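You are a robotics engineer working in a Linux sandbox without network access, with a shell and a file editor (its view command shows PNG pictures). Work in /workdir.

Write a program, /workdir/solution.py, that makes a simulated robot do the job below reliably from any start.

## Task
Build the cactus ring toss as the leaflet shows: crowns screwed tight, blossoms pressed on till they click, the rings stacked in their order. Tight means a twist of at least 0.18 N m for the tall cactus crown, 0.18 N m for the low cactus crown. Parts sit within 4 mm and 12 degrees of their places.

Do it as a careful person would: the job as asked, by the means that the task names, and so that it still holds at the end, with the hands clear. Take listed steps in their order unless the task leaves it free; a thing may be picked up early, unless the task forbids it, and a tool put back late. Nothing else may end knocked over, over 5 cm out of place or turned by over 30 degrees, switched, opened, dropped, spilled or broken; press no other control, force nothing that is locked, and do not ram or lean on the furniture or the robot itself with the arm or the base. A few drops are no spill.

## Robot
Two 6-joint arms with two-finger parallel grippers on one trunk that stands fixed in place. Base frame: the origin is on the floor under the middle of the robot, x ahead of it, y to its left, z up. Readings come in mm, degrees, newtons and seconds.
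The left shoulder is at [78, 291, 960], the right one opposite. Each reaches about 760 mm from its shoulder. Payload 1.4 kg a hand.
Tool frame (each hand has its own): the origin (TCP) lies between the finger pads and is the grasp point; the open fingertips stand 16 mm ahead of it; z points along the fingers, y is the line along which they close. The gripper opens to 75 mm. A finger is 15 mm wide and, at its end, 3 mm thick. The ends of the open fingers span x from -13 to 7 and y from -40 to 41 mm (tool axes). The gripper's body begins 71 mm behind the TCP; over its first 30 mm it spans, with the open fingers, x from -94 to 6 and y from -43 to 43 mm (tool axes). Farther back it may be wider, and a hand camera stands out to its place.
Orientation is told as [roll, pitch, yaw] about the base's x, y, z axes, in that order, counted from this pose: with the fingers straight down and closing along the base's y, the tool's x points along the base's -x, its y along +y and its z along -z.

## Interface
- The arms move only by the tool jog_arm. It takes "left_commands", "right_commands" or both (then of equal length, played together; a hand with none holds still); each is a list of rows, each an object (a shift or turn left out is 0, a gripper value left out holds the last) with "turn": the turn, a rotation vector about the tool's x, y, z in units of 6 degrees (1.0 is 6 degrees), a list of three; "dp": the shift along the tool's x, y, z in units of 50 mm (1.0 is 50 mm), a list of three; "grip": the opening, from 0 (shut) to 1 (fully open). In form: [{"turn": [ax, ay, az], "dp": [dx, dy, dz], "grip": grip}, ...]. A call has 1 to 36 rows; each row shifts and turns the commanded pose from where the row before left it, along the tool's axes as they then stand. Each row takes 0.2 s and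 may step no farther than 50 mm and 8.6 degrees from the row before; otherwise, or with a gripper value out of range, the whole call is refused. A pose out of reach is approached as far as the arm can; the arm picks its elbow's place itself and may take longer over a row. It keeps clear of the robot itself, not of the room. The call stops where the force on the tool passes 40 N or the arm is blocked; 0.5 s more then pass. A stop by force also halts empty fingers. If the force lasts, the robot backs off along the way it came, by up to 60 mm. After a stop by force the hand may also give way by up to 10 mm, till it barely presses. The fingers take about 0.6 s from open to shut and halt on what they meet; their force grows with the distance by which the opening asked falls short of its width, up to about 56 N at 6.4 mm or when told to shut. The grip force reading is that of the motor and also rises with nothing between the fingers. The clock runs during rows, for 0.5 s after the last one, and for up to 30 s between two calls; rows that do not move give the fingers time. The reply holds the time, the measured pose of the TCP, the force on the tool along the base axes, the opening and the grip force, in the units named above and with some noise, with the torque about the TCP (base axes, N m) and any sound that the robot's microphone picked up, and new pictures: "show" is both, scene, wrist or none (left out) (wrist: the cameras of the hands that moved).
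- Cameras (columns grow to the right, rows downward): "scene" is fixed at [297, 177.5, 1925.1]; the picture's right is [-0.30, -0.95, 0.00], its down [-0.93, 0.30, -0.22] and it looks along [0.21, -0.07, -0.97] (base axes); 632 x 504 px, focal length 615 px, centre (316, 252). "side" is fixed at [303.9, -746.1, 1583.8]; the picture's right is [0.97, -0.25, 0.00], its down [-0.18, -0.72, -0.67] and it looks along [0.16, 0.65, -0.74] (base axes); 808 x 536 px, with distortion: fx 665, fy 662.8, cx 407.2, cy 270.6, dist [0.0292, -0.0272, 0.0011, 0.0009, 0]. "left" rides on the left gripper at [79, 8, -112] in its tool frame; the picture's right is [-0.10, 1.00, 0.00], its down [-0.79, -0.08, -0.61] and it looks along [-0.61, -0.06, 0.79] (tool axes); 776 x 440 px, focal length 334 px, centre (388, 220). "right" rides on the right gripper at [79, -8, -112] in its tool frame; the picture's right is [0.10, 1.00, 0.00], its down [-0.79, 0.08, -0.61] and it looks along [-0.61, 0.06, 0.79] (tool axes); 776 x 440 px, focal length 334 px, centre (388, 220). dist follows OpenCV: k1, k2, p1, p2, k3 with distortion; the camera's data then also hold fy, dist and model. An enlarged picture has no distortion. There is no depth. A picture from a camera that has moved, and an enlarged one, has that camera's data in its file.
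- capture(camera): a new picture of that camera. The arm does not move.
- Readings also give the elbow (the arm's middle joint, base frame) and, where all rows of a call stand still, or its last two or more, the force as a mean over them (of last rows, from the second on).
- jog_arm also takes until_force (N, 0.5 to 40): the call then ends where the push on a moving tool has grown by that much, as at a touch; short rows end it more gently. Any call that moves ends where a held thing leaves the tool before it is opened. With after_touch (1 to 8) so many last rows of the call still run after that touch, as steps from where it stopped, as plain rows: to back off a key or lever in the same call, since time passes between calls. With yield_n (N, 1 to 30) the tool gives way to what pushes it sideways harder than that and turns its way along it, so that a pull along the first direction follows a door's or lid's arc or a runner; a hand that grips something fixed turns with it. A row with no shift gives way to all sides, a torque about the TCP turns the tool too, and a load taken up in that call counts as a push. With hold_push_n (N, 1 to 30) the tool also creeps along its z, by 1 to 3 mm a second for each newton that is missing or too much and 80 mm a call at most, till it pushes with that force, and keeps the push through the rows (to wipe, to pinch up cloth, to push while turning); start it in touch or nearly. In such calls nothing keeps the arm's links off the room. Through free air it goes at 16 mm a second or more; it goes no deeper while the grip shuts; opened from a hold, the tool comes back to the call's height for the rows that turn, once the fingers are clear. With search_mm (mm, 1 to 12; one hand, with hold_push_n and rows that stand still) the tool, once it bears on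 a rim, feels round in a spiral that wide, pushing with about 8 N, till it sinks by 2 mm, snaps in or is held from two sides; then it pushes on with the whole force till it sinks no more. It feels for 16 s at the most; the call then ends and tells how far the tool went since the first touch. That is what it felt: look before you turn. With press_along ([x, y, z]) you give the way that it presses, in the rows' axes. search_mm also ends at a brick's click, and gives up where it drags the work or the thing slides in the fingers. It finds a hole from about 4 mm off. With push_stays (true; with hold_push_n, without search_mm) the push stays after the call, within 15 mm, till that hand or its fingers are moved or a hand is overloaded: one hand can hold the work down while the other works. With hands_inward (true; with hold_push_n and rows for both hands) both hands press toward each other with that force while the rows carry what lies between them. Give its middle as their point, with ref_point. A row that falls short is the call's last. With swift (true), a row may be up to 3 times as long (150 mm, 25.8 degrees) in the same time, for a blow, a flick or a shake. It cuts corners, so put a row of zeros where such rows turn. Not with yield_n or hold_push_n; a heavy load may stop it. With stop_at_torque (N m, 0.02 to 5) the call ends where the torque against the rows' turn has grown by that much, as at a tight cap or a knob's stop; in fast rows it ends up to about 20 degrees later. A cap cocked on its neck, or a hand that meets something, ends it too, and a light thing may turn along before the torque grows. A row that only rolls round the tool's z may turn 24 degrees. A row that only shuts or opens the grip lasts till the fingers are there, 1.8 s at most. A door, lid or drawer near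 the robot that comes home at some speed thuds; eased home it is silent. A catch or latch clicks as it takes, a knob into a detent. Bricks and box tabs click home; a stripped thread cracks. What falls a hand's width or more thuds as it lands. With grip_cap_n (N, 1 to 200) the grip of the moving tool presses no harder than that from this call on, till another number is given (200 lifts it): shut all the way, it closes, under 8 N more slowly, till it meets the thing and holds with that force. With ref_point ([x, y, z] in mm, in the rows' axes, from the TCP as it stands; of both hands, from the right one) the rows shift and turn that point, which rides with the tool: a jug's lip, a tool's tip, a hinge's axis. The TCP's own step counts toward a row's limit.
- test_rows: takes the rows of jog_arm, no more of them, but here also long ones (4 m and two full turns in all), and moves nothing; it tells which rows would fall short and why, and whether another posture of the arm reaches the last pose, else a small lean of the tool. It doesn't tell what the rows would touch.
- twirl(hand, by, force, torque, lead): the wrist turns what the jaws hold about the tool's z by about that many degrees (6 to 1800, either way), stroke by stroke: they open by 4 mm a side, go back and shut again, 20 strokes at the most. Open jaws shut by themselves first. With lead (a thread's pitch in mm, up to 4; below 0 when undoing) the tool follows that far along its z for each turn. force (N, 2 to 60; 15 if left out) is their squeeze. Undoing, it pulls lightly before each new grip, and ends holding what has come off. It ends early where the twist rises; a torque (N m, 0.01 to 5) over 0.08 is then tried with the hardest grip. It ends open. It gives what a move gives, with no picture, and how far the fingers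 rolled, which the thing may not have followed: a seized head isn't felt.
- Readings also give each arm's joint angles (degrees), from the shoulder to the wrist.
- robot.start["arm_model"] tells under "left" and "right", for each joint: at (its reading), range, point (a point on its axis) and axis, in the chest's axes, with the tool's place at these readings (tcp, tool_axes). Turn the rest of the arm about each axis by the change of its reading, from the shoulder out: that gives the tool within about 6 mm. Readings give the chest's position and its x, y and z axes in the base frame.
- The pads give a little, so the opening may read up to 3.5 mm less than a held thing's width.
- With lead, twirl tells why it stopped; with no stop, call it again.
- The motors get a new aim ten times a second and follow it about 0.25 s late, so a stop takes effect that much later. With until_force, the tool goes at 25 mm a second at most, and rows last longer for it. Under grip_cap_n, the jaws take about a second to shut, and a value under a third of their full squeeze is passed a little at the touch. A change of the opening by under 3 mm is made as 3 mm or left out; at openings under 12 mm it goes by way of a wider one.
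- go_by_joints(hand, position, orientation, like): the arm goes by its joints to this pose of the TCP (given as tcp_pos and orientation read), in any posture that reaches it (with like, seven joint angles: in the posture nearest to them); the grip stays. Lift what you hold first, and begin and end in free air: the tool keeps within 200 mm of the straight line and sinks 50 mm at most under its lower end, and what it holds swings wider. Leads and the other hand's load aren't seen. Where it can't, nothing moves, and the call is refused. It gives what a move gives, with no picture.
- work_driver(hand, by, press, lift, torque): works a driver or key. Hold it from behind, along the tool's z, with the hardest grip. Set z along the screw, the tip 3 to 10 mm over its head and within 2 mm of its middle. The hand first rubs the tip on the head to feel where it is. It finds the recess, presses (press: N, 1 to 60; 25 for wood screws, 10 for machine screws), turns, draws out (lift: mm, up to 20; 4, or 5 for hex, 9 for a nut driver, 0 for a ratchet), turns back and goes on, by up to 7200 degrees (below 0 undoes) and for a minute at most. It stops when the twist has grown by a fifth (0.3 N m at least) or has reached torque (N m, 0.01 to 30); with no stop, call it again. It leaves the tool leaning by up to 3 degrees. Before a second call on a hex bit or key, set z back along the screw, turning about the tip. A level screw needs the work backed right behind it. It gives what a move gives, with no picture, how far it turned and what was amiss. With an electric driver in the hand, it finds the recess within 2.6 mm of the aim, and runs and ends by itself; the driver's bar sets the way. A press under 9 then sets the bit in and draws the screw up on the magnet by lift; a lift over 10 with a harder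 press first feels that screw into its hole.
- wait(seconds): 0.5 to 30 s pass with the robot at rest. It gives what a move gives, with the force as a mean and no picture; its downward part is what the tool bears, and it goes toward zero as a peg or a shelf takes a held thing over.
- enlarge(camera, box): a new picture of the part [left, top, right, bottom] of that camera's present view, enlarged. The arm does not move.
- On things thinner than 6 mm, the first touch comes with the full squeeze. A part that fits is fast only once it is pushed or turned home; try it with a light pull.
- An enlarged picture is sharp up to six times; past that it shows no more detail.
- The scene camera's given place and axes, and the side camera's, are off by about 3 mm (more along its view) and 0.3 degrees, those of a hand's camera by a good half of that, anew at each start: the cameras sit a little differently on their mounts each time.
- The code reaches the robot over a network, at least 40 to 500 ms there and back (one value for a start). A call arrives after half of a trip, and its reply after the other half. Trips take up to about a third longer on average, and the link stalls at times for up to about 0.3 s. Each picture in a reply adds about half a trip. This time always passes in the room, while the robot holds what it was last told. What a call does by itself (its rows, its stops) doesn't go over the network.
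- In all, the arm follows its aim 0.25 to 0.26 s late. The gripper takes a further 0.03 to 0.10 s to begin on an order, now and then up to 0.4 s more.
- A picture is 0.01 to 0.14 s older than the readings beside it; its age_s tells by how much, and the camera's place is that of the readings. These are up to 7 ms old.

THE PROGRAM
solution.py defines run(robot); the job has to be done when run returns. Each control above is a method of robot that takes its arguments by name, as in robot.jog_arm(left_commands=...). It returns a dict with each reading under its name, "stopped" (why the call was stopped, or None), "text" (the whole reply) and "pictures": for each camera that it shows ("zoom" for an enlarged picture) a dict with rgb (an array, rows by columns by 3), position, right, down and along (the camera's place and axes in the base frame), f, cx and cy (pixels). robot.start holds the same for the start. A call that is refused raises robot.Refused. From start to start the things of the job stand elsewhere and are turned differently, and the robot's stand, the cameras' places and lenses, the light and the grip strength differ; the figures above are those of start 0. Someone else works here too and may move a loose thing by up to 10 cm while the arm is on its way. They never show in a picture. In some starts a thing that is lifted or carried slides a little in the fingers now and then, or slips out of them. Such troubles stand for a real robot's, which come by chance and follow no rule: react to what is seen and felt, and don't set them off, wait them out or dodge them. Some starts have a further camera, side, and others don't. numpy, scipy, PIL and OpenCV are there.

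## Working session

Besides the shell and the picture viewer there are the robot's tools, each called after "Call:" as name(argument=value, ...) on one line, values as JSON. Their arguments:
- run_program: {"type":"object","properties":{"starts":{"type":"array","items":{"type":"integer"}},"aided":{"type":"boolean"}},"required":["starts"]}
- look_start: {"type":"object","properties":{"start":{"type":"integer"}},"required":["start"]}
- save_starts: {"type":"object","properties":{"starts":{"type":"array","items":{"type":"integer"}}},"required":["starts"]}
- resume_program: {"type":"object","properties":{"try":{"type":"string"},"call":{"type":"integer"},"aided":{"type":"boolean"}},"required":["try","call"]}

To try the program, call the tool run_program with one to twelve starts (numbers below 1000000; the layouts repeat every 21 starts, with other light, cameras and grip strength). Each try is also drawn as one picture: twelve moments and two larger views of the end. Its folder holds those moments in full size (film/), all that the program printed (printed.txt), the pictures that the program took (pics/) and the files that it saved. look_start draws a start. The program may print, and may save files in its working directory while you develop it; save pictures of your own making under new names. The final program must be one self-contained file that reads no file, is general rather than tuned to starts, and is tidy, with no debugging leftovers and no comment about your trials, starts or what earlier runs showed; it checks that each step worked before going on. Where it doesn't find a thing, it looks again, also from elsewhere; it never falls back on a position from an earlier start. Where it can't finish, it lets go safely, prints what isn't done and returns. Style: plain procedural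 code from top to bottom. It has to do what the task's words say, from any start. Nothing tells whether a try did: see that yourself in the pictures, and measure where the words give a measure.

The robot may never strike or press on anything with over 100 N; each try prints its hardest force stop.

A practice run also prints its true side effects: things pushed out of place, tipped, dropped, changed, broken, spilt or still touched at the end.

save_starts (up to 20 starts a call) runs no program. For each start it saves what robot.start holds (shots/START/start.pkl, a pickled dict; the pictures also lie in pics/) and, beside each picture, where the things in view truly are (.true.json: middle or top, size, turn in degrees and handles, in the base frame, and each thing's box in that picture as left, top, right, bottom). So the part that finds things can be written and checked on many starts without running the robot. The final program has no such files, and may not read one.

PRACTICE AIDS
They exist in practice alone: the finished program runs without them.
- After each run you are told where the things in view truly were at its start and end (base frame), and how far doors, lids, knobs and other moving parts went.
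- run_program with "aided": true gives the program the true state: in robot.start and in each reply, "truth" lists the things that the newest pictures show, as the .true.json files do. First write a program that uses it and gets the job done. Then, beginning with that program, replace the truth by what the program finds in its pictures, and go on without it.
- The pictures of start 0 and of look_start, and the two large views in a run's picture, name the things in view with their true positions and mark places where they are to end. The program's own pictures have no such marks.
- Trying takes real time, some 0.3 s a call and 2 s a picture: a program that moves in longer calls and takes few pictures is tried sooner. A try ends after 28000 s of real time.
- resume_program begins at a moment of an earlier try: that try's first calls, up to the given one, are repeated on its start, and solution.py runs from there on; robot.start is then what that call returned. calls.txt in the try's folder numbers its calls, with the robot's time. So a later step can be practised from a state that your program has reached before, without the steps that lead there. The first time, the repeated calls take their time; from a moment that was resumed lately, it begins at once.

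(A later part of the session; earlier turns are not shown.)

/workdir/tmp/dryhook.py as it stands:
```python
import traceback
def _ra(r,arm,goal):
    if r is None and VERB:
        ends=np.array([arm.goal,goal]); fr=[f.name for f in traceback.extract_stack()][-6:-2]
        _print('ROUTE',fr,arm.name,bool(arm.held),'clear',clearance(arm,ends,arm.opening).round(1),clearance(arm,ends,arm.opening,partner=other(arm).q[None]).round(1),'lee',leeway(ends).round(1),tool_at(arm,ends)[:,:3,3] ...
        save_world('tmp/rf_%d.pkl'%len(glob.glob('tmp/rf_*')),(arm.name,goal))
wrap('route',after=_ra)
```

```bash
cd /workdir; cat src/p6_work.py
```

```text
# ---------------------------------------------------------------- taking and leaving

PATIENCE = 11  # mishaps in one step
FAR = 660  # a post farther than this from both shoulders is hard to work on
SQUEEZE = {'trunk': 18, 'arm': 40, 'crown': 20, 'blossom': 35, 'barrel': 20, 'ring': 12}  # N


def read_hole(views, trunk):
    """Turn a standing trunk on the map so that it matches the square hole seen in its top."""
    x, y = np.meshgrid(np.arange(-13, 13.1, 0.5), np.arange(-13, 13.1, 0.5), indexing='ij')
    top = placed(trunk.T, np.stack([x, y, 0 * x + trunk.kind.height], -1))
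    total = 0j
    for view in views:
        if np.mean(seen_labels(view, top) == GREEN) > 0.85 and unit(view.eye.T[:3, 3] - top[0, 0])[2] > 0.45:
            shade = cv2.GaussianBlur(sample(view.rgb[..., 1].astype(np.float32), pixels(view, top)), (0, 0), 1.5)
            edges = (np.gradient(shade, axis=0) + 1j * np.gradient(shade, axis=1))[span(x, y) < 10.5]
            total += np.sum(edges ** 4 / (np.abs(edges) ** 2 + 1e-6))
    step = np.degrees(np.angle(total)) / 4
    trunk.T, trunk.expected = trunk.T @ turn(Z, step), trunk.expected @ turn(Z, step)
    return step


def approach(way, opening, above):
    """Bring the hand before a part and look at it from close by. Gives the pose in which the tool is to meet it."""
    arm, part = way.arm, way.part
    arm.gape = opening
    set_fingers(arm, opening)
    travel(arm, joints_for(arm, backed(part.T @ way.grip)))
    view = hand_view(arm)
    fit(above + [view], with_landmarks(assembly() if part.carrier else [part]), focus=middle_of(part))
    if agreement([view], part)[0] < 0.5 * leniency(part):
        if not part.carrier:
            look_for(arm, part)
        raise Trouble('the %s is not where it was' % part.kind.name)
    trust_eye(arm, view)
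    arm.escape = tool_at(arm, arm.goal)
    return part.T @ way.grip


def close_on(way, above):
    """Grip a part as planned. Gives the tool's pose."""
    arm, T = way.arm, approach(way, gape(way.width), above)
    glide(arm, backed(T, 0.45), 40)
    glide(arm, T, 20)
    settle(arm)
    set_fingers(arm, 0, grip_cap_n=SQUEEZE[family(way.part.kind)])
    if not -6 < arm.opening - way.width < 4:
        way.part.usual = 1.0
        raise Trouble('the fingers did not close on the %s' % way.part.kind.name)
    return T


def take(way, above):
    """Grip a part and lift it."""
    arm, T = way.arm, close_on(way, above)
    arm.held, arm.grasp, arm.width = way.part, inverse(way.grip), way.width
    arm.taken, arm.escape = way.part.T.copy(), raised(T, way.rise)
    glide(arm, arm.escape, 40)
    arm.escape = None


def drag(way, above):
    """Draw a part over the table with the shut fingertips, and see where it has got to."""
    arm, T = way.arm, approach(way, 0.0, above)
    glide(arm, raised(T, 25), 40)
    glide(arm, raised(T, 9), 15)
    path = straight(arm, raised(T, gap(tool_at(arm, arm.goal), tool_at(arm, arm.q))[2]), 8)
    play(arm, rows_along(arm, path, np.outer(eased(len(path)), bear_down(arm, way.press))))
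    legs = int(norm(way.move) / 25) + 1
    for _ in range(legs):
        T = shift(way.move / legs) @ T
        arm.escape = raised(T, 40)
        play(arm, rows_along(arm, straight(arm, T, 20), bear_down(arm, way.press)))
        if tool_at(arm, arm.q)[2, 3] < T[2, 3] - 9:  # the fingertips have slid off
            break
        way.part.T = shift(way.move / legs) @ way.part.T
    glide(arm, arm.escape, 30)
    arm.escape = None
    look_for(arm, way.part)


def pull_board(way, above):
    """Draw the board nearer by a part that sits on it."""
    T = close_on(way, above)
    glide(way.arm, shift(way.move) @ T, 15)
    for thing in assembly():
        thing.T, thing.expected = way.motion @ thing.T, way.motion @ thing.expected
    let_go(way.arm)


def held_pose(arm):
    return tool_at(arm, arm.q) @ arm.grasp


def sight(arm, focus, watcher=None):
    """Measure how the held part lies in the fingers, and where it stands to the board."""
    part = arm.held
    views = [hand_view(arm)] + ([hand_view(watcher, focus)] if watcher else [])
    eye = views[0].eye
    part.carrier, part.seat, part.play = eye, inverse(arm.mount) @ arm.grasp, IN_HAND
    part.T = eye.T @ part.seat
    fit(views, with_landmarks([part] + assembly() * bool(watcher)), focus=focus)
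    part.carrier = None
    trust_eye(arm, views[0])
    if agreement(views, part)[0] > 0.3:
        arm.grasp = arm.mount @ inverse(eye.T) @ part.T
    elif leniency(part) < 1 and arm.opening > arm.width - 4:
        part.T = eye.T @ part.seat
    else:
        arm.grasp = arm.mount @ inverse(eye.T) @ part.T
        raise Trouble('the %s is not seen in the fingers as it should be' % part.kind.name)
    return views


def let_go(arm):
    """Open the fingers and draw them back to where the camera sees what they held."""
    if arm.held:
        arm.held.T = held_pose(arm)
    arm.held, arm.escape = None, backed(tool_at(arm, arm.q))
    set_fingers(arm, arm.gape)
    glide(arm, arm.escape, 35)
    arm.escape = None


def set_down(arm, place):
    """Stand or lay the held part on the table in this pose."""
    part = arm.held
    travel(arm, joints_for(arm, raised(place, 45) @ inverse(arm.grasp)))
    try:
        sight(arm, held_pose(arm)[:3, 3])
    except Trouble:
        pass
    arm.escape, arm.gape = tool_at(arm, arm.goal), gape(arm.width)
    glide(arm, raised(place, 8) @ inverse(arm.grasp), 35)
    glide(arm, raised(place, -1.5) @ inverse(arm.grasp), 12)
    let_go(arm)
    part.T, part.expected, part.play = place.copy(), place.copy(), RESTING


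def set_aside(arm):
    """Put the held part down wherever that is easiest: as it can rest if may be, or else as it was taken."""
    part = arm.held
    spots = free_spots(part.kind)
    as_taken = shift(-arm.taken[:3, 3]) @ arm.taken
    as_taken = raised(as_taken, -placed(as_taken, part.kind.skin)[:, 2].min())
    for drop, sets in ((0, stages(part.kind)), (0, [at_spots(part.kind, as_taken, spots)]), (5, stages(part.kind)),
                       (8, [at_spots(part.kind, as_taken, spots)]), (22, [at_spots(part.kind, as_taken, spots)])):
        places = raised(np.concatenate(sets + [np.zeros((0, 4, 4))]), drop)
        tools = places @ inverse(arm.grasp)
        costs = strain(arm, tools) + 5 * tools[:, 2, 1] ** 2 + norm(tools[:, :3, 3] - held_pose(arm)[:3, 3], axis=1) / 300
        best = np.argsort(costs)[:min(80, np.sum(costs < np.inf))]
        if len(best):
            costs = costs[best] + crowding(arm, part, *passage(tools[best], np.full(len(best), arm.width), 45, False))
            if costs.min() < np.inf:
                return set_down(arm, places[best[costs.argmin()]])
    raise Trouble('no place to put the %s down' % part.kind.name)


def recover():
    """After a mishap, get both hands clear and empty."""
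    for arm in world.arms:
        if arm.held and arm.opening < arm.width - 7:
            world.things.remove(arm.held)
            arm.held = None
        if not arm.held and arm.opening < arm.gape - 3:
            set_fingers(arm, arm.gape)
        if arm.escape is not None:
            escape, arm.escape = arm.escape, None
            glide(arm, escape, 30, slack=40)
    for arm in world.arms:
        if arm.held:
            park(other(arm))
            set_aside(arm)


# ---------------------------------------------------------------- putting parts on

def post_watcher(arm, target, poses):
    """Bring the other hand's camera to see the target from the side, clear of the arm in all these poses."""
    own = bearing(target - (poses[0] @ arm.mount)[:3, 3])
    across = bearing(target - other(arm).base[:3, 3])
    for yaw in sorted((own + 75, own - 75), key=lambda a: abs(wrapped(a - across))):
        if aim_camera(other(arm), target, yaw, 68, 280, joints_for(arm, np.array(poses))):
            return other(arm)
    raise Trouble('no place to watch from')


def on_post(step, height, spin):
    """The pose of a part on the step's post at this height, going by whatever it has to pass over there."""
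    T = world.board.T @ shift([step.post, 0, height]) @ turn(Z, spin)
    for thing in assembly()[1:]:
        top = placed(thing.T, np.array([[0, 0, thing.kind.height]]))[0]
        if family(thing.kind) in ('crown', 'barrel') and norm((top - T[:3, 3])[:2]) < 8:
            T[:2, 3] = top[:2]
    return T


def lower(arm, place, stride=4):
    """Lower the held part straight to this pose, a stride at a time. Tells whether nothing held it up."""
    height = (tool_at(arm, arm.goal) @ arm.grasp)[2, 3] - place[2, 3]
    for left in np.linspace(height, 0, int(abs(height) / stride) + 2)[1:]:
        glide(arm, raised(place, left) @ inverse(arm.grasp), 2.5 * stride)
        if held_pose(arm)[2, 3] - place[2, 3] - left > (stride if left else 4):
            return False
    return True


def feel_round(arm, place, wiggle, laps=10):
    """Slide the held part round on a rim, ever wider and leaning on it lightly, till it sinks."""
    phase = np.linspace(0, 2, 25)[1:]
    for lap in range(0, laps, 2):
        size = 0.1 * (lap + phase)
        poses = shift(heading(360 * phase) * (0.8 + 4.2 * size[:, None])) @ place
        poses = poses @ turn(Z, wiggle * np.sqrt(size) * np.sin(3 * np.pi * phase))
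        lean = np.outer(np.minimum(0.5 + 8 * size, 2), bear_down(arm, 1))
        play(arm, rows_along(arm, joints_along(arm, poses @ inverse(arm.grasp)), lean))
        if held_pose(arm)[2, 3] < place[2, 3] - 4:
            break
    glide(arm, raised(place, held_pose(arm)[2, 3] - place[2, 3]) @ inverse(arm.grasp), 10)


def bear_down(arm, force):
    """What must be added to the joints' commands for the tool to press down with that force."""
    heights = tool_at(arm, arm.goal + np.vstack([np.eye(6), -np.eye(6)]) / 2)[:, 2, 3]
    return -force * np.degrees(heights[:6] - heights[6:]) / 1000 / STIFFNESS


def press_home(arm, T):
    """Press the part that the tool holds at T straight down, harder each time, till it is heard to snap on."""
    swell = np.r_[np.arange(1, 11), 10, 10, np.arange(9, -1, -1)] / 10
    for attempt, force in enumerate((18, 22, 22, 25, 25, 28, 28, 32)):
        if attempt and attempt % 2 == 0:  # let it right itself on the pin
            set_fingers(arm, arm.gape)
            glide(arm, raised(T, 5), 12)
            glide(arm, T, 8)
            settle(arm)
            set_fingers(arm, 0, grip_cap_n=SQUEEZE['blossom'])
        try:
            play(arm, rows_along(arm, [joints_for(arm, T)] * len(swell), np.outer(swell, bear_down(arm, force))))
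        except Trouble:
            pass
        if any(sound in world.reply['text'] for sound in ('snap', 'click')):
            return True
    return False


def find_on_post(step, spin, views):
    """The step's part, fitted to these views on its post. Its rise tells how far it stands above its seat."""
    def tried(rise):
        thing = new_thing(step.kind, on_post(step, step.height + rise, spin), ON_POST)
        fit(views, [thing], (3, 1.5, 0.8, 0.5), eyes=False)
        thing.score = agreement(views, thing)[0]
        thing.rise = local(world.board.T, thing.T[:3, 3])[2] - step.height
        return thing

    seat = on_post(step, step.height, spin)
    fit(views, with_landmarks(assembly()) + [new_thing(step.kind, seat, ON_POST)], focus=seat[:3, 3])
    found = tried(0)
    if found.score < 0.7:
        found = max([found] + [tried(rise) for rise in range(8, int(step.entry - step.height) + 8, 8)], key=merit)
    return found


def check_seat(arm, step, spin, loose):
    """See whether the part that was let go sits in its place, and enter it on the map as it is."""
    watcher = other(arm)
    middle = on_post(step, step.height + step.kind.middle[2], spin)[:3, 3]
    found = find_on_post(step, spin, [hand_view(arm), hand_view(watcher, middle)])
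    if found.score < 0.6 or found.rise > 3.2:
        world.things.append(found)
        park(arm)
        aim_camera(watcher, middle, bearing(middle - watcher.base[:3, 3]), 62, 230, arm.q[None])
        views = [hand_view(watcher), hand_view(watcher, middle), scene_view(middle)]
        world.things.remove(found)
        found = find_on_post(step, spin, views)
    if found.score < 0.45 * leniency(found):
        raise Trouble('the %s did not stay on' % step.kind.name)
    world.things.append(found)
    if found.rise > 3.2 or loose:
        raise Trouble('the %s is not down in its place' % step.kind.name)
    found.carrier, found.play = world.board, MOUNTED
    found.seat = shift([step.post, 0, step.height]) @ turn(Z, spin)
    step.part = found


def put_on(arm, step, place):
    """Line the held part up over its post, lower it, let go and check its seat."""
    part, name = arm.held, family(step.kind)
    relative = inverse(world.board.T) @ place
    spin, release = bearing(relative[:3, 0]), relative[2, 3]
    square = name in ('trunk', 'arm')
    last_rim = step.entry - STUD * square

    def tool_for(height):
        return on_post(step, height, spin) @ inverse(arm.grasp)

    def measure():
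        views = sight(arm, on_post(step, step.entry - 7 * square, spin)[:3, 3], watcher)
        if max(agreement(views, thing, 0.15 if thing.carrier else 0.002)[0] for thing in assembly()) < 0.45:
            raise Trouble('the board is not where it was')
        arm.escape = tool_for(step.entry + HOVER)
        return part.T[2, 3] - world.board.T[2, 3]

    mouth = on_post(step, step.entry, spin)[:3, 3]
    travel(arm, joints_for(arm, tool_for(step.entry + HOVER)))
    watcher = post_watcher(arm, mouth, [tool_for(step.entry), tool_for(step.entry + HOVER), tool_for(release),
                                        backed(tool_for(release))])
    measure()
    glide(arm, tool_for(step.entry + 6), 15)
    foot = measure()
    for attempt in range(6):
        rim = step.entry if foot > step.entry - 4 else last_rim
        glide(arm, tool_for(rim + 2.5), 10)
        settle(arm, 0.8)
        if attempt % 3:
            feel_round(arm, on_post(step, rim - 0.5, spin), 9 * square)
        lower(arm, on_post(step, max(last_rim - 10, release - 1), spin))
        foot = measure()
        if foot < last_rim - (2 if name == 'blossom' else 3.5):
            break
    else:
        raise Trouble('the %s does not go on' % part.kind.name)
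    arm.gape, loose = gape(arm.width, True), False
    if name == 'blossom':
        glide(arm, tool_for(foot), 10)
        arm.held, arm.escape = None, backed(tool_at(arm, arm.q))
        loose = not press_home(arm, tool_for(foot))
    elif foot > release + 4:
        for _ in range(3):
            if lower(arm, on_post(step, release, spin), 15):
                break
            feel_round(arm, on_post(step, held_pose(arm)[2, 3] - world.board.T[2, 3], spin), 5, laps=2)
    let_go(arm)
    world.things.remove(part)
    check_seat(arm, step, spin, loose)


# ---------------------------------------------------------------- screwing

THREAD, TIGHT = 1080, 0.18  # degrees till a crown is down, and N m


def plan_strokes(crown):
    """The arm, and its first pose and sweep, for turning a crown clockwise in strokes as long as may be."""
    yaws, holds = np.arange(100, -101, -5), (22, 34) if crown.kind.height > 50 else (16,)
    best = None
    for arm in world.arms:
        for hold, tilt in zip(*combinations(holds, np.arange(36, 91, 6))):
            tools = tool(crown.T[:3, 3] + [0, 0, hold], yaws, tilt) @ shift([0.6, 0, -4])
            costs = strain(arm, tools)
            fine = np.flatnonzero(costs < 3)
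            if len(fine) < 4:
                continue
            q = joints_for(arm, np.concatenate([tools[fine], backed(tools[fine])]))
            free = clearance(arm, q, 43.0, [t for t in world.things if t is not crown], enough=10.0)
            costs[fine[np.minimum(free, leeway(q) + 3).reshape(2, -1).min(0) < 6]] = np.inf
            for first, count in zip(*combinations(fine, np.arange(4, 20))):
                run = costs[first:first + count]
                cost = 5 / (count - 1) * 4 + run.max() + tilt / 60
                if len(run) == count and run.max() < 3 and (best is None or cost < best.cost):
                    best = Record(cost=cost, arm=arm, grip=inverse(crown.T) @ tools[first], sweep=5.0 * (count - 1))
    return best


def stroke(arm, start, centre, sweep, pace, torque):
    """Grip, turn clockwise about the centre, let go and swing back. Gives the angle, and whether the torque ended it."""
    shares = eased(int(sweep / pace) + 2)
    poses = raised(swung(start, centre, -sweep * shares), -shares)
    set_fingers(arm, 0, grip_cap_n=40)
    if not 28 < arm.opening < 38:
        raise Trouble('the fingers did not close on the crown')
    try:
        play(arm, rows_along(arm, joints_along(arm, poses)), stop_at_torque=torque)
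    except Trouble as trouble:
        if 'torque' not in str(trouble):
            raise
    resisted, angle = bool(world.reply['stopped']), gap(start, tool_at(arm, arm.q))[5]
    set_fingers(arm, arm.gape)
    poses = swung(start, centre, angle * (eased(int(abs(angle) / 7) + 2) - 1))
    play(arm, rows_along(arm, joints_along(arm, poses)))
    return angle, resisted


def screw_tight(step, way):
    """Turn a crown that sits on its stud till it is down, then tighten it."""
    arm, grip, crown = way.arm, way.grip, step.part
    arm.gape = 43.0
    set_fingers(arm, arm.gape)
    start = crown.T @ grip
    travel(arm, joints_for(arm, backed(start)))
    ends = [swung(start, crown.T[:3, 3], -way.sweep * share) for share in (0.5, 0, 1)]
    watcher = post_watcher(arm, middle_of(crown), ends + [backed(start)])
    yaw = bearing(crown.T[:3, 0])

    def aim():
        views = [hand_view(arm), hand_view(watcher, middle_of(crown))]
        crown.play = np.array([0.5, 0.5, 3, 0.7, 0.7, 2])
        fit(views, with_landmarks(assembly()), focus=middle_of(crown))
        if agreement(views, crown)[0] < 0.4:
            raise Trouble('the %s is not where it was' % crown.kind.name)
        trust_eye(arm, views[0])
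        centre = placed(crown.T, np.array([[0, 0, 20.0]]))[0] - [0, 0, 20]
        T = shift(centre) @ turn(Z, yaw) @ grip
        arm.escape = backed(T)
        glide(arm, T, 25)
        return T, centre

    # The joints' friction can feign a rise in torque, so a stop near the thread's end is put to the proof: a short
    # stroke has to meet a far higher torque or take the board along, which needs about twice what is asked.
    start, centre = aim()
    strokes, stops, proof, tight = 0, 0, False, False
    while not tight and step.turned < 2 * THREAD:
        left, before = THREAD - 60 - step.turned, bearing(world.board.T[:3, 0])
        sweep, torque = (8, TIGHT + 0.27) if proof else (min(way.sweep, max(left, 25)), TIGHT + 0.06)
        angle, resisted = stroke(arm, start, centre, sweep, 6 if left > 25 else 3, torque)
        strokes, stops, step.turned = strokes + 1, stops + (resisted and left < 25), step.turned + max(angle, 8)
        if resisted or left < 25 or strokes % 5 == 0:
            start, centre = aim()
        along = wrapped(before - bearing(world.board.T[:3, 0]))
        tight = along > (1.5 if left < 25 else 5) or proof and resisted or stops > 10
        proof = resisted and left < 25
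    let_go(arm)
    sunk = step.height - local(world.board.T, crown.T[:3, 3])[2]
    if not tight:
        crown.carrier, step.part, step.turned = None, None, 0
        raise Trouble('the %s has not taken the thread' % crown.kind.name)
    if sunk < LEAD / 3:
        raise Trouble('the %s turns hard before it is down' % crown.kind.name)
    crown.seat[2, 3] -= LEAD
    crown.play, step.done = MOUNTED, True


# ---------------------------------------------------------------- the job

def candidates(what, above):
    """The loose parts of this kind. Where the map holds none, or has mistaken something, the hands look again."""
    def parts():
        return [t for t in loose_parts() if t.kind is what]

    suspects = surplus(what.colour)
    if not parts() and world.mishaps % 4 == 2:
        suspects = [t for t in loose_parts() if t.kind.colour == what.colour]
    for thing in suspects:
        thing.score = min(thing.score, 0.88)
    for thing in suspects:
        if thing in world.things:
            arm = min(world.arms, key=lambda a: abs(norm(middle_of(thing) - a.base[:3, 3]) - 520))
            look_for(arm, thing)
            park(arm)
    if not parts():
        views = above + [view for arm in world.arms for view in look_about(arm)]
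        review(views, [t for t in loose_parts() if t.kind.colour == what.colour and t.score < 0.85], 0.85)
        discover(views, [what.colour])
    if not parts():
        raise Trouble('no %s is to be seen' % what.name)
    return parts()


def make_way(parts, above):
    """No grasp takes any of these parts to its seat. Bring the board or else one of the parts into better reach."""
    stuck = [part for part in parts if not can_be_moved(part)]
    way = plan_pull() if not parts or stuck != parts else None
    if way:
        return pull_board(way, above)
    for part in sorted(stuck, key=lambda t: norm(middle_of(t) - [400, 0, world.table])):
        way = plan_drag(part)
        if way:
            return drag(way, above)
    raise Trouble('out of reach')


def advance(step):
    """Make the next move of a step, from a fresh look at the table."""
    above = survey()
    posts = placed(world.board.T, np.outer([TALL_POST, MID_POST, PEG], [1, 0, 0]))
    reach = np.min([norm((posts - arm.base[:3, 3])[:, :2], axis=1) for arm in world.arms], axis=0)
    way = plan_pull() if reach.max() > FAR and len(assembly()) > 2 else None
    if way:
        return pull_board(way, above)
    if step.part:
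        way = plan_strokes(step.part)
        return screw_tight(step, way) if way else make_way([], above)
    parts = candidates(step.kind, above)
    for part in parts:
        look_closer(above, middle_of(part))
        if family(part.kind) == 'trunk' and part.T[2, 2] > 0.95:
            fit(above, with_landmarks([part]), (2, 1, 0.5), eyes=False)
            read_hole(above, part)
    way = plan(step, parts)
    if way is None:
        return make_way(parts, above)
    take(way, above)
    if way.final:
        put_on(way.arm, step, way.to)
        step.done = family(step.kind) != 'crown'
    else:
        set_down(way.arm, way.to)


def carry_out(step):
    """Work at a step till it is done; after a mishap, clear up and go on from how things then stand."""
    world.mishaps, upset = 0, False
    for _ in range(60):
        try:
            if upset:
                recover()
            upset = False
            advance(step)
        except world.troubles as trouble:
            print('%s: %s' % (step.kind.name, trouble))
            world.mishaps, upset = world.mishaps + 1, True
        if step.done or world.mishaps > PATIENCE:
            return


def clear_hands():
    """Leave both hands empty and out of the way."""
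    for _ in range(3):
        try:
            recover()
            for arm in world.arms:
                park(arm)
            return
        except world.troubles as trouble:
            print(trouble)
    world.robot.jog_arm(left_commands=[{'grip': 1.0}], right_commands=[{'grip': 1.0}])


def run(robot):
    set_up(robot)
    steps = leaflet_steps()
    try:
        get_bearings()
        for step in steps:
            carry_out(step)
            if not step.done:
                break
    except world.troubles as trouble:
        print(trouble)
    clear_hands()
    missing = [step.kind.name for step in steps if not step.done]
    print('Not put on: ' + ', '.join(missing) if missing else 'The ring toss is built.')
```

```bash
cd /workdir; cat tmp/dry.py; ls maps; nproc; free -g; ls runs | tail -30
```

```text
# kinematic dry run: perfect arms, no pictures.  usage: dry.py [-v] layouts...
import os,glob
exec(open('tmp/pl.py').read().split("if __name__")[0])
VERB='-v' in sys.argv
H=open('src/hooks.py').read(); exec(H[:H.index('def _fit_after')])
_print=print
ROWS=[0,0]
def play(arm,rows,**o):
    ROWS[0]+=len(rows); ROWS[1]+=1+len(rows)//36; arm.q=arm.goal
    if 'grip' in rows[0]:
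        arm.opening=rows[0]['grip']*75 or WIDTH[0]
    world.reply={'text':'click','stopped':None,arm.name+'_ft_torque':[0,0,TW[0]],'t':0}
WIDTH=[33]; TW=[0]
def hand_view(arm,point=None): return Record(eye=posed(tool_at(arm,arm.q)@arm.mount,FIXED),camera=arm.name)
def scene_view(p=None): return Record()
def fit(*a,**k): pass
def agreement(*a): return 1.,1.
def look_closer(*a): pass
def read_hole(*a): return 0
def trust_eye(*a): pass
_sg=sight
def sight(arm,f,w=None):
    r=_sg(arm,f,w); arm.held.T=held_pose(arm); return r
def follow_board(v): pass
def discover(*a): pass
def blobs(*a): return []
OUT=[]
def _t(w,ab):
    WIDTH[0]=w.width; OUT.append('%s%.0f'%(w.arm.name[0],np.degrees(np.arccos(-(w.part.T@w.grip)[2,2])))+('/%.0f'%np.degrees(np.arccos(-(w.to@w.grip)[2,2]))+('v%.0f'%(w.to[2,3]-world.table-STEP.height) if w.to[2,3]-world.table-STEP.height>4 else '') if w.final else '>'))
wrap('take',_t)
def _s(arm,start,centre,sweep,pace,tq): WIDTH[0]=33
wrap('stroke',_s)
_st=stroke
def stroke(*a):
    r=_st(*a); return (5,True) if STEP.turned>1080 else r
wrap('plan_strokes',after=lambda r,c:r and OUT.append('[%s%.0f,%.0f]'%(r.arm.name[0],np.degrees(np.arccos(-(c.T@r.grip)[2,2])),r.sweep)))
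def look_for(arm,part): pass
_sd=set_down
def set_down(arm,place):
    p=arm.held; _sd(arm,place)
    if p.kind.name=='cactus arm' and .1<abs(place[2,1])<.2:
        side=np.sign(place[2,1]); R=p.kind.rests[int(side<0)]; p.T=place@inverse(leaning(R[None])[0])@R; p.expected=p.T.copy(); OUT.append('T')
def _d(w,ab): WIDTH[0]=0; OUT.append('D%.0f,%.0f(%.0f@%.0f)'%(np.degrees(np.arccos(-(w.part.T@w.grip)[2,2])),norm((middle_of(w.part)-w.arm.base[:3,3])[:2]),norm(w.move),bearing(w.move)))
wrap('drag',_d)
_adv=advance
def advance(st):
    if len([o for o in OUT if o[0]=='D'])>12: raise Trouble('many drags')
    _adv(st)
def _p(w,ab): WIDTH[0]=w.width; OUT.append('PULL%.0f@%.0f '%(norm(w.move),bearing(w.move)))
wrap('pull_board',_p)
def print(*a):
    OUT.append('{'+str(a[0]).split(': ')[-1][:22]+'}')
if os.path.exists('tmp/dryhook.py'): exec(open('tmp/dryhook.py').read())
PATIENCE=2
def setup(s):
    f=sorted(glob.glob('maps/%d_*.pkl'%s))
    setw(s); world.robot.Refused=KeyError
    if f: load_world(f[-1],world.robot)
    for a in world.arms: a.calibrated=True; a.q=a.goal
    return bool(f)
if __name__=='__main__':
  for s in [int(a) for a in sys.argv[1:] if a.isdigit()]:
    real=setup(s); t0=time.time(); OUT.clear(); ROWS[:]=0,0
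    for k,STEP in enumerate(leaflet_steps()):
        OUT.append(' %d:'%k); carry_out(STEP)
        if not STEP.done:
            OUT.append('FAIL')
            for a in world.arms: a.held=a.escape=None
            if not STEP.part:
                part=[t for t in loose_parts() if t.kind is STEP.kind][0]; part.seat=shift([STEP.post,0,STEP.height])@turn(Z,STEP.turns[0]); part.T=world.board.T@part.seat; part.carrier=world.board
    _print(s,'*'*real,'%.0f'%world.board.T[0,3],''.join(OUT).replace('{out of reach}'*3,'{oor}'),'| sim %.0fs cpu %.0fs'%(ROWS[0]*.2+ROWS[1]*.9,time.time()-t0),flush=True)
0_017.pkl
0_025.pkl
10_019.pkl
10_022.pkl
10_024.pkl
12_024.pkl
12_025.pkl
14_017.pkl
14_022.pkl
14_024.pkl
14_025.pkl
15_017.pkl
15_022.pkl
15_025.pkl
16_019.pkl
17_017.pkl
1_019.pkl
1_025.pkl
2_024.pkl
3_019.pkl
3_022.pkl
3_024.pkl
4_019.pkl
4_025.pkl
5_019.pkl
5_025.pkl
6_017.pkl
7_024.pkl
8_025.pkl
2
               total        used        free      shared  buff/cache   available
Mem:               3           0           2           0           1           3
Swap:              0           0           0
030_start91
030_start94
030_start96
030_start97
030_start98
030_start99
032_start102
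032_start103
032_start105
032_start106
032_start109
032_start110
032_start113
032_start114
032_start116
032_start121
032_start94
032_start99
033_start123
033_start124
033_start126
033_start127
033_start130
033_start131
033_start134
033_start135
033_start137
033_start142
033_start94
033_start99
```

```bash
cd /workdir; cat src/p4_look.py; cat tmp/pl.py | head -50
```

```text
# ---------------------------------------------------------------- looking

SIGHT = np.array([-0.34, 0, 0.94])  # the middle of what a hand camera sees past the fingers, in tool axes


def hide_arms(view, skip=None):
    """Blank out whatever the arms cover in a picture."""
    mask = np.zeros(view.labels.shape, np.uint8)
    for arm in world.arms:
        centres, radii = balls(arm, arm.q[None], arm.opening, load=False)
        if arm is not skip:
            paint(mask, view, centres[0], radii + (3 if arm.calibrated else 15))
            continue
        for side in (1, -1):
            wedge = np.array([[7, 0, 16], [-6, 0, 16], [7, 4, 16], [7, 25, -52], [-94, 0, -50], [7, 0, -60]])
            wedge = (wedge + [0, arm.opening / 2, 0]) * [1, side, 1]
            xy = pixels(view, placed(view.eye.T @ inverse(arm.mount), wedge)).astype(np.int32)
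            cv2.fillConvexPoly(mask, cv2.convexHull(xy), 1)
        mask[int(view.centre[1] + 0.3 * view.f):] = 1
    view.labels[(cv2.dilate(mask, square(9)) > 0) & np.isin(view.labels, (TABLE, WHITE))] = OTHER
    return view


def box_around(view, point):
    """The part of a whole picture that shows about 300 mm across, around the point."""
    size = np.array(view.rgb.shape[1::-1])
    part = size * min(0.5, 300 * view.f / norm(point - view.eye.T[:3, 3]) / size[0])
    start = np.clip(pixels(view, point[None])[0] - part / 2, 0, size - part)
    return [int(v) for v in (*start, *(start + part))]


def scene_view(point=None):
    """A picture from the scene camera, enlarged around the point if one is given."""
    if point is None:
        picture = world.robot.capture(camera='scene')['pictures']['scene']
    else:
        picture = world.robot.enlarge(camera='scene', box=box_around(world.overview, point))['pictures']['zoom']
    return hide_arms(new_view(picture, 'scene', world.scene_eye))


def look_closer(views, point):
    """Put an enlarged picture of the point before these views, unless one of them is that already."""
    if not any(in_picture(view, point, 0.17) for view in views if view is not world.overview):
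        views.insert(0, scene_view(point))


def hand_view(arm, point=None):
    """A picture from the hand's camera, enlarged around the point if one is given."""
    if point is None:
        picture = world.robot.capture(camera=arm.name)['pictures'][arm.name]
    else:
        whole = world.robot.start['pictures'][arm.name]
        lens = Record(eye=Record(T=tool_at(arm, arm.q) @ arm.mount), f=whole['f'], rgb=whole['rgb'],
                      centre=np.array([whole['cx'], whole['cy']]))
        picture = world.robot.enlarge(camera=arm.name, box=box_around(lens, point))['pictures']['zoom']
    follow_motors(arm, camera_pose(picture) @ inverse(arm.given_mount))
    eye = posed(inverse(arm.drift) @ tool_at(arm, arm.q) @ arm.mount, CALIBRATED if arm.calibrated else UNCALIBRATED)
    view = hide_arms(new_view(picture, arm.name, eye), skip=arm)
    view.q = arm.q
    return view


def trust_eye(arm, view):
    """From now on reckon the hand's place from where the fit has put its camera."""
    arm.drift = view.eye.T @ inverse(view.eye.expected)


def aim_camera(arm, target, yaw, tilt, distance, partner):
    """Bring the hand's camera to see the target, as nearly from the wished side and distance as may be.

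    partner: postures of the other arm that must stay free. Tells whether a place was found.
    """
    turns, tips, steps = combinations(np.arange(-48, 49, 12), np.arange(-20, 21, 10), [0, 60, 130, 220, 330])
    poses = tool([0, 0, 0], yaw + turns, tilt + tips - 20)
    sight = poses[:, :3, :3] @ SIGHT
    eyes = target - (distance + steps)[:, None] * sight
    q = joints_for(arm, shift(eyes - poses[:, :3, :3] @ arm.mount[:3, 3]) @ poses)
    cost = (turns / 25) ** 2 + np.abs(tips) / 15 + steps / 150
    usable = np.flatnonzero(leeway(q) > 5)
    if len(usable):
        lines = target - sight[usable, None] * np.arange(40, 260, 8.0)[:, None]
        centres, radii = balls(other(arm), partner[:1], other(arm).opening, load=False)
        free = (norm(lines[:, :, None] - centres[0, radii > 8], axis=-1) - radii[radii > 8]).min((1, 2))
        things = [t for t in world.things if t is not other(arm).held]
        cost[usable] += 3 * (np.minimum(free, room(lines, np.zeros(lines.shape[1]), things)) < 12)
        free = clearance(arm, q[usable], arm.opening, enough=60.0, partner=partner)
        usable = usable[free > (20 if arm.calibrated else 50)]
    for goal in q[usable[np.argsort(cost[usable])[:24:3]]]:
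        if route(arm, goal) is not None:
            travel(arm, goal)
            return True
    return False


def bring_round(view):
    """Turn a camera whose direction is known only roughly till the map falls on the right colours."""
    points = np.vstack([placed(t.T, t.kind.probes[::2 if t.kind.colour == WOOD else 15]) for t in world.things])
    colours = np.concatenate([[t.kind.colour] * len(t.kind.probes[::2 if t.kind.colour == WOOD else 15])
                              for t in world.things])
    grid = np.arange(-9, 9.1, 1.5)
    turns = Rotation.from_rotvec(np.column_stack(combinations(grid, grid, grid[2:-2:2])), degrees=True).as_matrix()
    p = local(view.eye.T, points) @ turns
    xy = view.centre + view.f * p[..., :2] / np.maximum(p[..., 2:], 1)
    scores = np.zeros(len(turns))
    for colour in set(colours) - {WHITE}:
        merit = (view.labels == colour) - 0.4 * (view.labels == TABLE)
        scores += sample(cv2.GaussianBlur(merit.astype(np.float32), (0, 0), 4), xy[:, colours == colour]).sum(1)
    view.eye.T[:3, :3] = view.eye.T[:3, :3] @ turns[scores.argmax()]


def fit_arm(arm, views):
    """Find the joint offsets, the shoulder's place and the camera's seat that explain these views."""
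    def adopt(x):
        arm.offsets, arm.base, arm.mount = x[:6], nudged(arm.shoulder, np.r_[x[6:11], 0]), nudged(arm.given_mount, x[11:])

    def misfit(x):
        adopt(x)
        eyes = tool_at(arm, np.array([v.q for v in views])) @ arm.mount
        misses = np.array([w @ gap(eye, v.eye.T) for w, eye, v in zip(whiten, eyes, views)])
        return np.r_[(misses / np.sqrt(1 + norm(misses, axis=1, keepdims=True) / 4)).ravel(), x / leeways]

    leeways = np.array([2.5] * 6 + [15, 8, 8, 0.4, 1] + [1.8] * 3 + [0.2] * 3)
    slack = np.diag([0.15] * 3 + [0.003] * 3)
    whiten = [np.linalg.cholesky(inverse(inverse(v.eye.firmness) + slack)).T for v in views]
    adopt(least_squares(misfit, np.zeros(17), x_scale=leeways).x)
    arm.calibrated = True
    for view in views:
        view.eye.T = tool_at(arm, view.q) @ arm.mount
        view.eye.expected, view.eye.play = view.eye.T.copy(), CALIBRATED


def face_board(views):
    """The board's outline is the same both ways round; its posts tell which way it lies."""
    posts = np.array([[x, 0, z] for x, top in ((TALL_POST, 130), (MID_POST, 84)) for z in range(40, top, 5)])
    ways = [world.board.T, world.board.T @ turn(Z, 180)]
    shown = [np.concatenate([seen_labels(v, placed(T, posts)) for v in views]) for T in ways]
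    world.board.T = ways[np.argmax([np.sum(s == WOOD) - 2 * np.isin(s, (TABLE, WHITE)).sum() for s in shown])]
    world.board.expected = world.board.T.copy()


def find_leaflet(views):
    """Box in the broad patch behind the board where no camera has seen the bare table."""
    centre = world.board.T[:3, 3]
    x, y = np.meshgrid(np.arange(70, 250, 4.0), np.arange(-520, 520, 4.0), indexing='ij')
    points = centre + np.stack([x, y, 0 * x], -1)
    labels = np.array([seen_labels(view, points) for view in views])
    paper, bare = (labels == WHITE).sum(0), (labels == TABLE).sum(0)
    covered = cv2.morphologyEx((paper > 1.5 * bare).astype(np.uint8), cv2.MORPH_CLOSE, square(9))
    covered = cv2.morphologyEx(covered, cv2.MORPH_OPEN, np.ones((7, 21), np.uint8))
    _, patches, boxes, _ = cv2.connectedComponentsWithStats(covered)
    lean, front, middle, half = 0.0, 85.0, 0.0, 220.0
    if len(boxes) > 1:
        patch = patches == 1 + boxes[1:, 4].argmax()
        across = np.flatnonzero(patch.any(0))
        side, edge = y[0, across], x[patch.argmax(0)[across], 0]
        lean = np.median((edge[len(edge) // 2:][:len(edge) // 2] - edge[:len(edge) // 2]) / (4 * (len(edge) // 2)))
        front = np.percentile(edge - lean * side, 30)
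        foot = side[edge - lean * side < front + 14]
        middle, half = (foot.min() + foot.max()) / 2, np.ptp(foot) / 2 + 6

    def shape(a, b, c):
        return box_distance(a - 0.15 * c - 110, b, c - 150, [114, half, 150])

    T = shift(centre + [front + lean * middle, middle, 0]) @ turn(Z, -np.degrees(np.arctan(lean)))
    box = Record(solid=shape, middle=np.array([130, 0, 150]), half=np.array([140, half, 150]))
    world.fences = [new_thing(box, T, FIXED)]


def review(views, things, least=0.7):
    """Fit these things to fresh views, and strike those from the map that the views don't bear out."""
    fit(views, with_landmarks(things), (3, 1.5, 0.8, 0.5))
    for thing in things:
        score, shown = agreement(best_views(views, thing), thing)
        if shown > 0.5 and thing is not world.board:
            thing.score = score
            if score < (least if thing.kind.colour == GREEN else 0.5):
                world.things.remove(thing)


def follow_board(views):
    """Find the board again, should it have been shifted; what is on it goes along."""
    board = world.board
    fit(views, assembly(), (5, 3, 1.5, 0.8), eyes=False)
    if agreement(views, board)[0] < 0.6:
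        world.things.remove(board)
        found = identify(views, views[-1], board.T[:3, 3] + [0, 0, 12], [board.kind])
        world.things.append(board)
        if found and found.score > agreement(views, board)[0]:
            board.T = found.T @ turn(Z, 180 * (found.T[:3, 0] @ board.T[:3, 0] < 0))
            for thing in assembly()[1:]:
                thing.T = board.T @ thing.seat


def survey():
    """With the arms aside, bring the map up to date from the scene camera. Gives the views taken."""
    for arm in sorted(world.arms, key=lambda a: -tool_at(a, a.q)[2, 3]):
        park(arm)
    world.overview = scene_view()
    views, doubtful = [world.overview], []
    if world.board:
        follow_board(views)
    for thing in (t for t in world.things if t is not world.board and not t.carrier):
        score, shown = agreement([world.overview], thing)
        thing.usual = score if thing.usual is None else thing.usual  # from above, part of it may be hidden for good
        if shown > 0.5 and score < min(0.6, 0.7 * thing.usual):
            doubtful.append(thing)
            look_closer(views, middle_of(thing))
    if doubtful:
        review(views, doubtful)
    discover(views, [WOOD])
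    for colour in PART_COLOURS:
        for seed in blobs(world.overview, colour) if lacking(colour, 0.7) else []:
            look_closer(views, seed)
    discover(views)
    return views


def look_about(arm):
    """Hand pictures of the arm's half of the table from many postures."""
    views = []
    for x, y, yaw, tilt, distance in ((-110, 380, 45, 35, 320), (60, 330, 5, 55, 400), (-170, 200, 0, 22, 330),
                                      (0, 60, -20, 60, 330), (-20, 170, -85, 42, 330), (-190, -40, -75, 38, 320),
                                      (0, 150, 25, 45, 330)):
        anew = world.dice.uniform([-170, -90], [60, 130]) * (world.mishaps > 0)
        target = np.r_[world.back + (anew + [x - 70, y]) * [1, arm.side], world.table]
        try:
            if aim_camera(arm, target, yaw * arm.side, tilt, distance, other(arm).q[None]):
                views.append(hand_view(arm))
        except Trouble as trouble:
            print(trouble)
    park(arm)
    return views


def look_for(arm, part):
    """Strike a part and its doubtful neighbours from the map, and search that place with the hand's camera."""
    point, views = middle_of(part), []
    doubtful = [t for t in loose_parts() if t.kind.colour == part.kind.colour and t.score < 0.85]
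    known = [t for t in world.things if t is not part and (t not in doubtful or norm(middle_of(t) - point) > 80)]
    for aside in (0, 35 * arm.side, -35 * arm.side):
        if aim_camera(arm, point, bearing(point - arm.base[:3, 3]) + aside, 55, 270, other(arm).q[None]):
            views.insert(0, hand_view(arm))
            world.things = list(known)
            fit(views[:1], with_landmarks([]))
            discover(views, [part.kind.colour])
            if any(t.kind is part.kind and t.score > 0.85 for t in world.things if t not in known):
                return
    if not views:
        world.things = known


def get_bearings():
    """Map the table and learn how the arms and their cameras really stand."""
    above = survey()
    if world.board is None:
        for view in (view for arm in world.arms for view in look_about(arm)):
            discover([view], [WOOD])
        above = survey()
    if world.board is None:
        raise Trouble('the board is not to be seen')
    world.board.play = np.array([30, 30, 100, 0.05, 0.05, 30])
    fit(above, [world.board], eyes=False)
    rise = world.board.T[2, 3] - world.table
    world.table += rise
    world.board.play, world.board.expected = LEVEL, world.board.T.copy()
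    for thing in world.things:
        thing.expected[2, 3] += rise * (thing is not world.board)
    fit(above, world.things, eyes=False)
    world.back = world.board.T[:2, 3] + [70, 0]
    world.fences = [new_thing(world.board.kind, world.board.T @ turn(Z, 180), FIXED)]
    own = [look_about(arm) for arm in world.arms]
    views = own[0] + own[1]
    for view in views:
        bring_round(view)
        fit([view], [new_thing(t.kind, t.T, FIXED) for t in world.things], (12, 8, 6, 4, 3, 2, 1.5, 1))
    face_board(views)
    for arm, its in zip(world.arms, own):
        fit_arm(arm, its)
    world.scene_eye.play = np.array([3, 3, 4, 0.3, 0.3, 0.3])
    for last in (False, True):
        find_leaflet(above[-1:] + views)
        review(above + views, list(world.things), least=0.85 if last else 0.75)
        discover(above + views, (WOOD,) + PART_COLOURS)
        for view in views:
            view.eye.play = UNCALIBRATED
        fit(above + views, world.things, (3, 2, 1, 0.6, 0.5))
        for arm, its in zip(world.arms, own):
            fit_arm(arm, its)
    world.scene_eye.expected, world.scene_eye.play = world.scene_eye.T.copy(), FIXED
    for thing in world.things:
        thing.usual = None
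    world.board.score, world.home = 1.0, world.board.T[:3, 3].copy()
    world.field = cv2.convexHull(np.vstack([placed(t.T, t.kind.sparse)[:, :2] for t in world.things]).astype(np.float32))


def set_up(robot):
    world.__dict__.update(robot=robot, things=[], board=None, fences=[], tints={}, reply=robot.start,
                          dice=np.random.default_rng(0), mishaps=0,
                          troubles=(Trouble, robot.Refused, ValueError, IndexError, cv2.error))
    world.arms = [new_arm('left', 1), new_arm('right', -1)]
    world.table = world.arms[0].shoulder[2, 3] - 240
    world.back = np.array([520.0, 0.0])
    world.scene_eye = posed(camera_pose(robot.start['pictures']['scene']), FIXED)


exec(open('tmp/loose.py').read())
W={**pickle.load(open('tmp/W0.pkl','rb')),**pickle.load(open('tmp/W1.pkl','rb'))}
def setw(s):
    st=pickle.load(open(f'shots/{s}/start.pkl','rb')); set_up(Fake(st)); T,F,half=W[s]
    world.things=[new_thing(KINDS[n],P,RESTING) for n,P in T]; world.board=[t for t in world.things if t.kind.name=='board'][0]; world.back=world.board.T[:2,3]+[70,0]; world.home=world.board.T[:3,3].copy()
    if half<200: F=shift(world.board.T[:3,3]+[115,0,0]); half=218
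    world.fences=[new_thing(Record(solid=lambda a,b,c:box_distance(a-.15*c-110,b,c-150,[114, half, 150]),middle=np.array([130,0,150]),half=np.array([140,half,150])),F,FIXED)]
    world.field=cv2.convexHull(np.vstack([placed(t.T,t.kind.sparse)[:,:2] for t in world.things]).astype('f4'))
def desc(w):
    T=w.to@w.grip; return '%s%.0f'%(w.arm.name[0],np.degrees(np.arccos(-T[2,2])))
if __name__=='__main__':
  for s in map(int,sys.argv[1:]):
    setw(s); out=[]; t0=time.time()
    for k,step in enumerate(leaflet_steps()):
        parts=[t for t in loose_parts() if t.kind is step.kind]; o=''
        for _ in range(4):
            w=plan(step,parts)
            if w is None:
                part=parts[0]; ng=sum(len(g.cost) for g in goal_options(step)); npk=len(start_options(part).cost)
                d=min(norm((middle_of(part)-a.base[:3,3])[:2]) for a in world.arms)
                o+='NO(g%d,p%d,%.0f)'%(ng,npk,d); break
            part=w.part; o+=desc(w)
            if w.final: o+='/%.0f'%w.cost+('v%.0f'%(w.to[2,3]-720-step.height) if w.to[2,3]-720-step.height>4 else ''); break
            o+='>'; part.T=w.to; parts=[part]
        part.T=world.board.T@shift([step.post,0,step.height])@turn(Z,step.turns[0]); part.carrier=world.board; out.append(o)
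    print(s,'%.0f'%world.board.T[0,3],' '.join(out[:2]),'|A',' '.join(out[2:6]),'|C',' '.join(out[6:8]),'|B',' '.join(out[8:10]),'|',' '.join(out[10:]),'%.0fs'%(time.time()-t0),flush=True)
```

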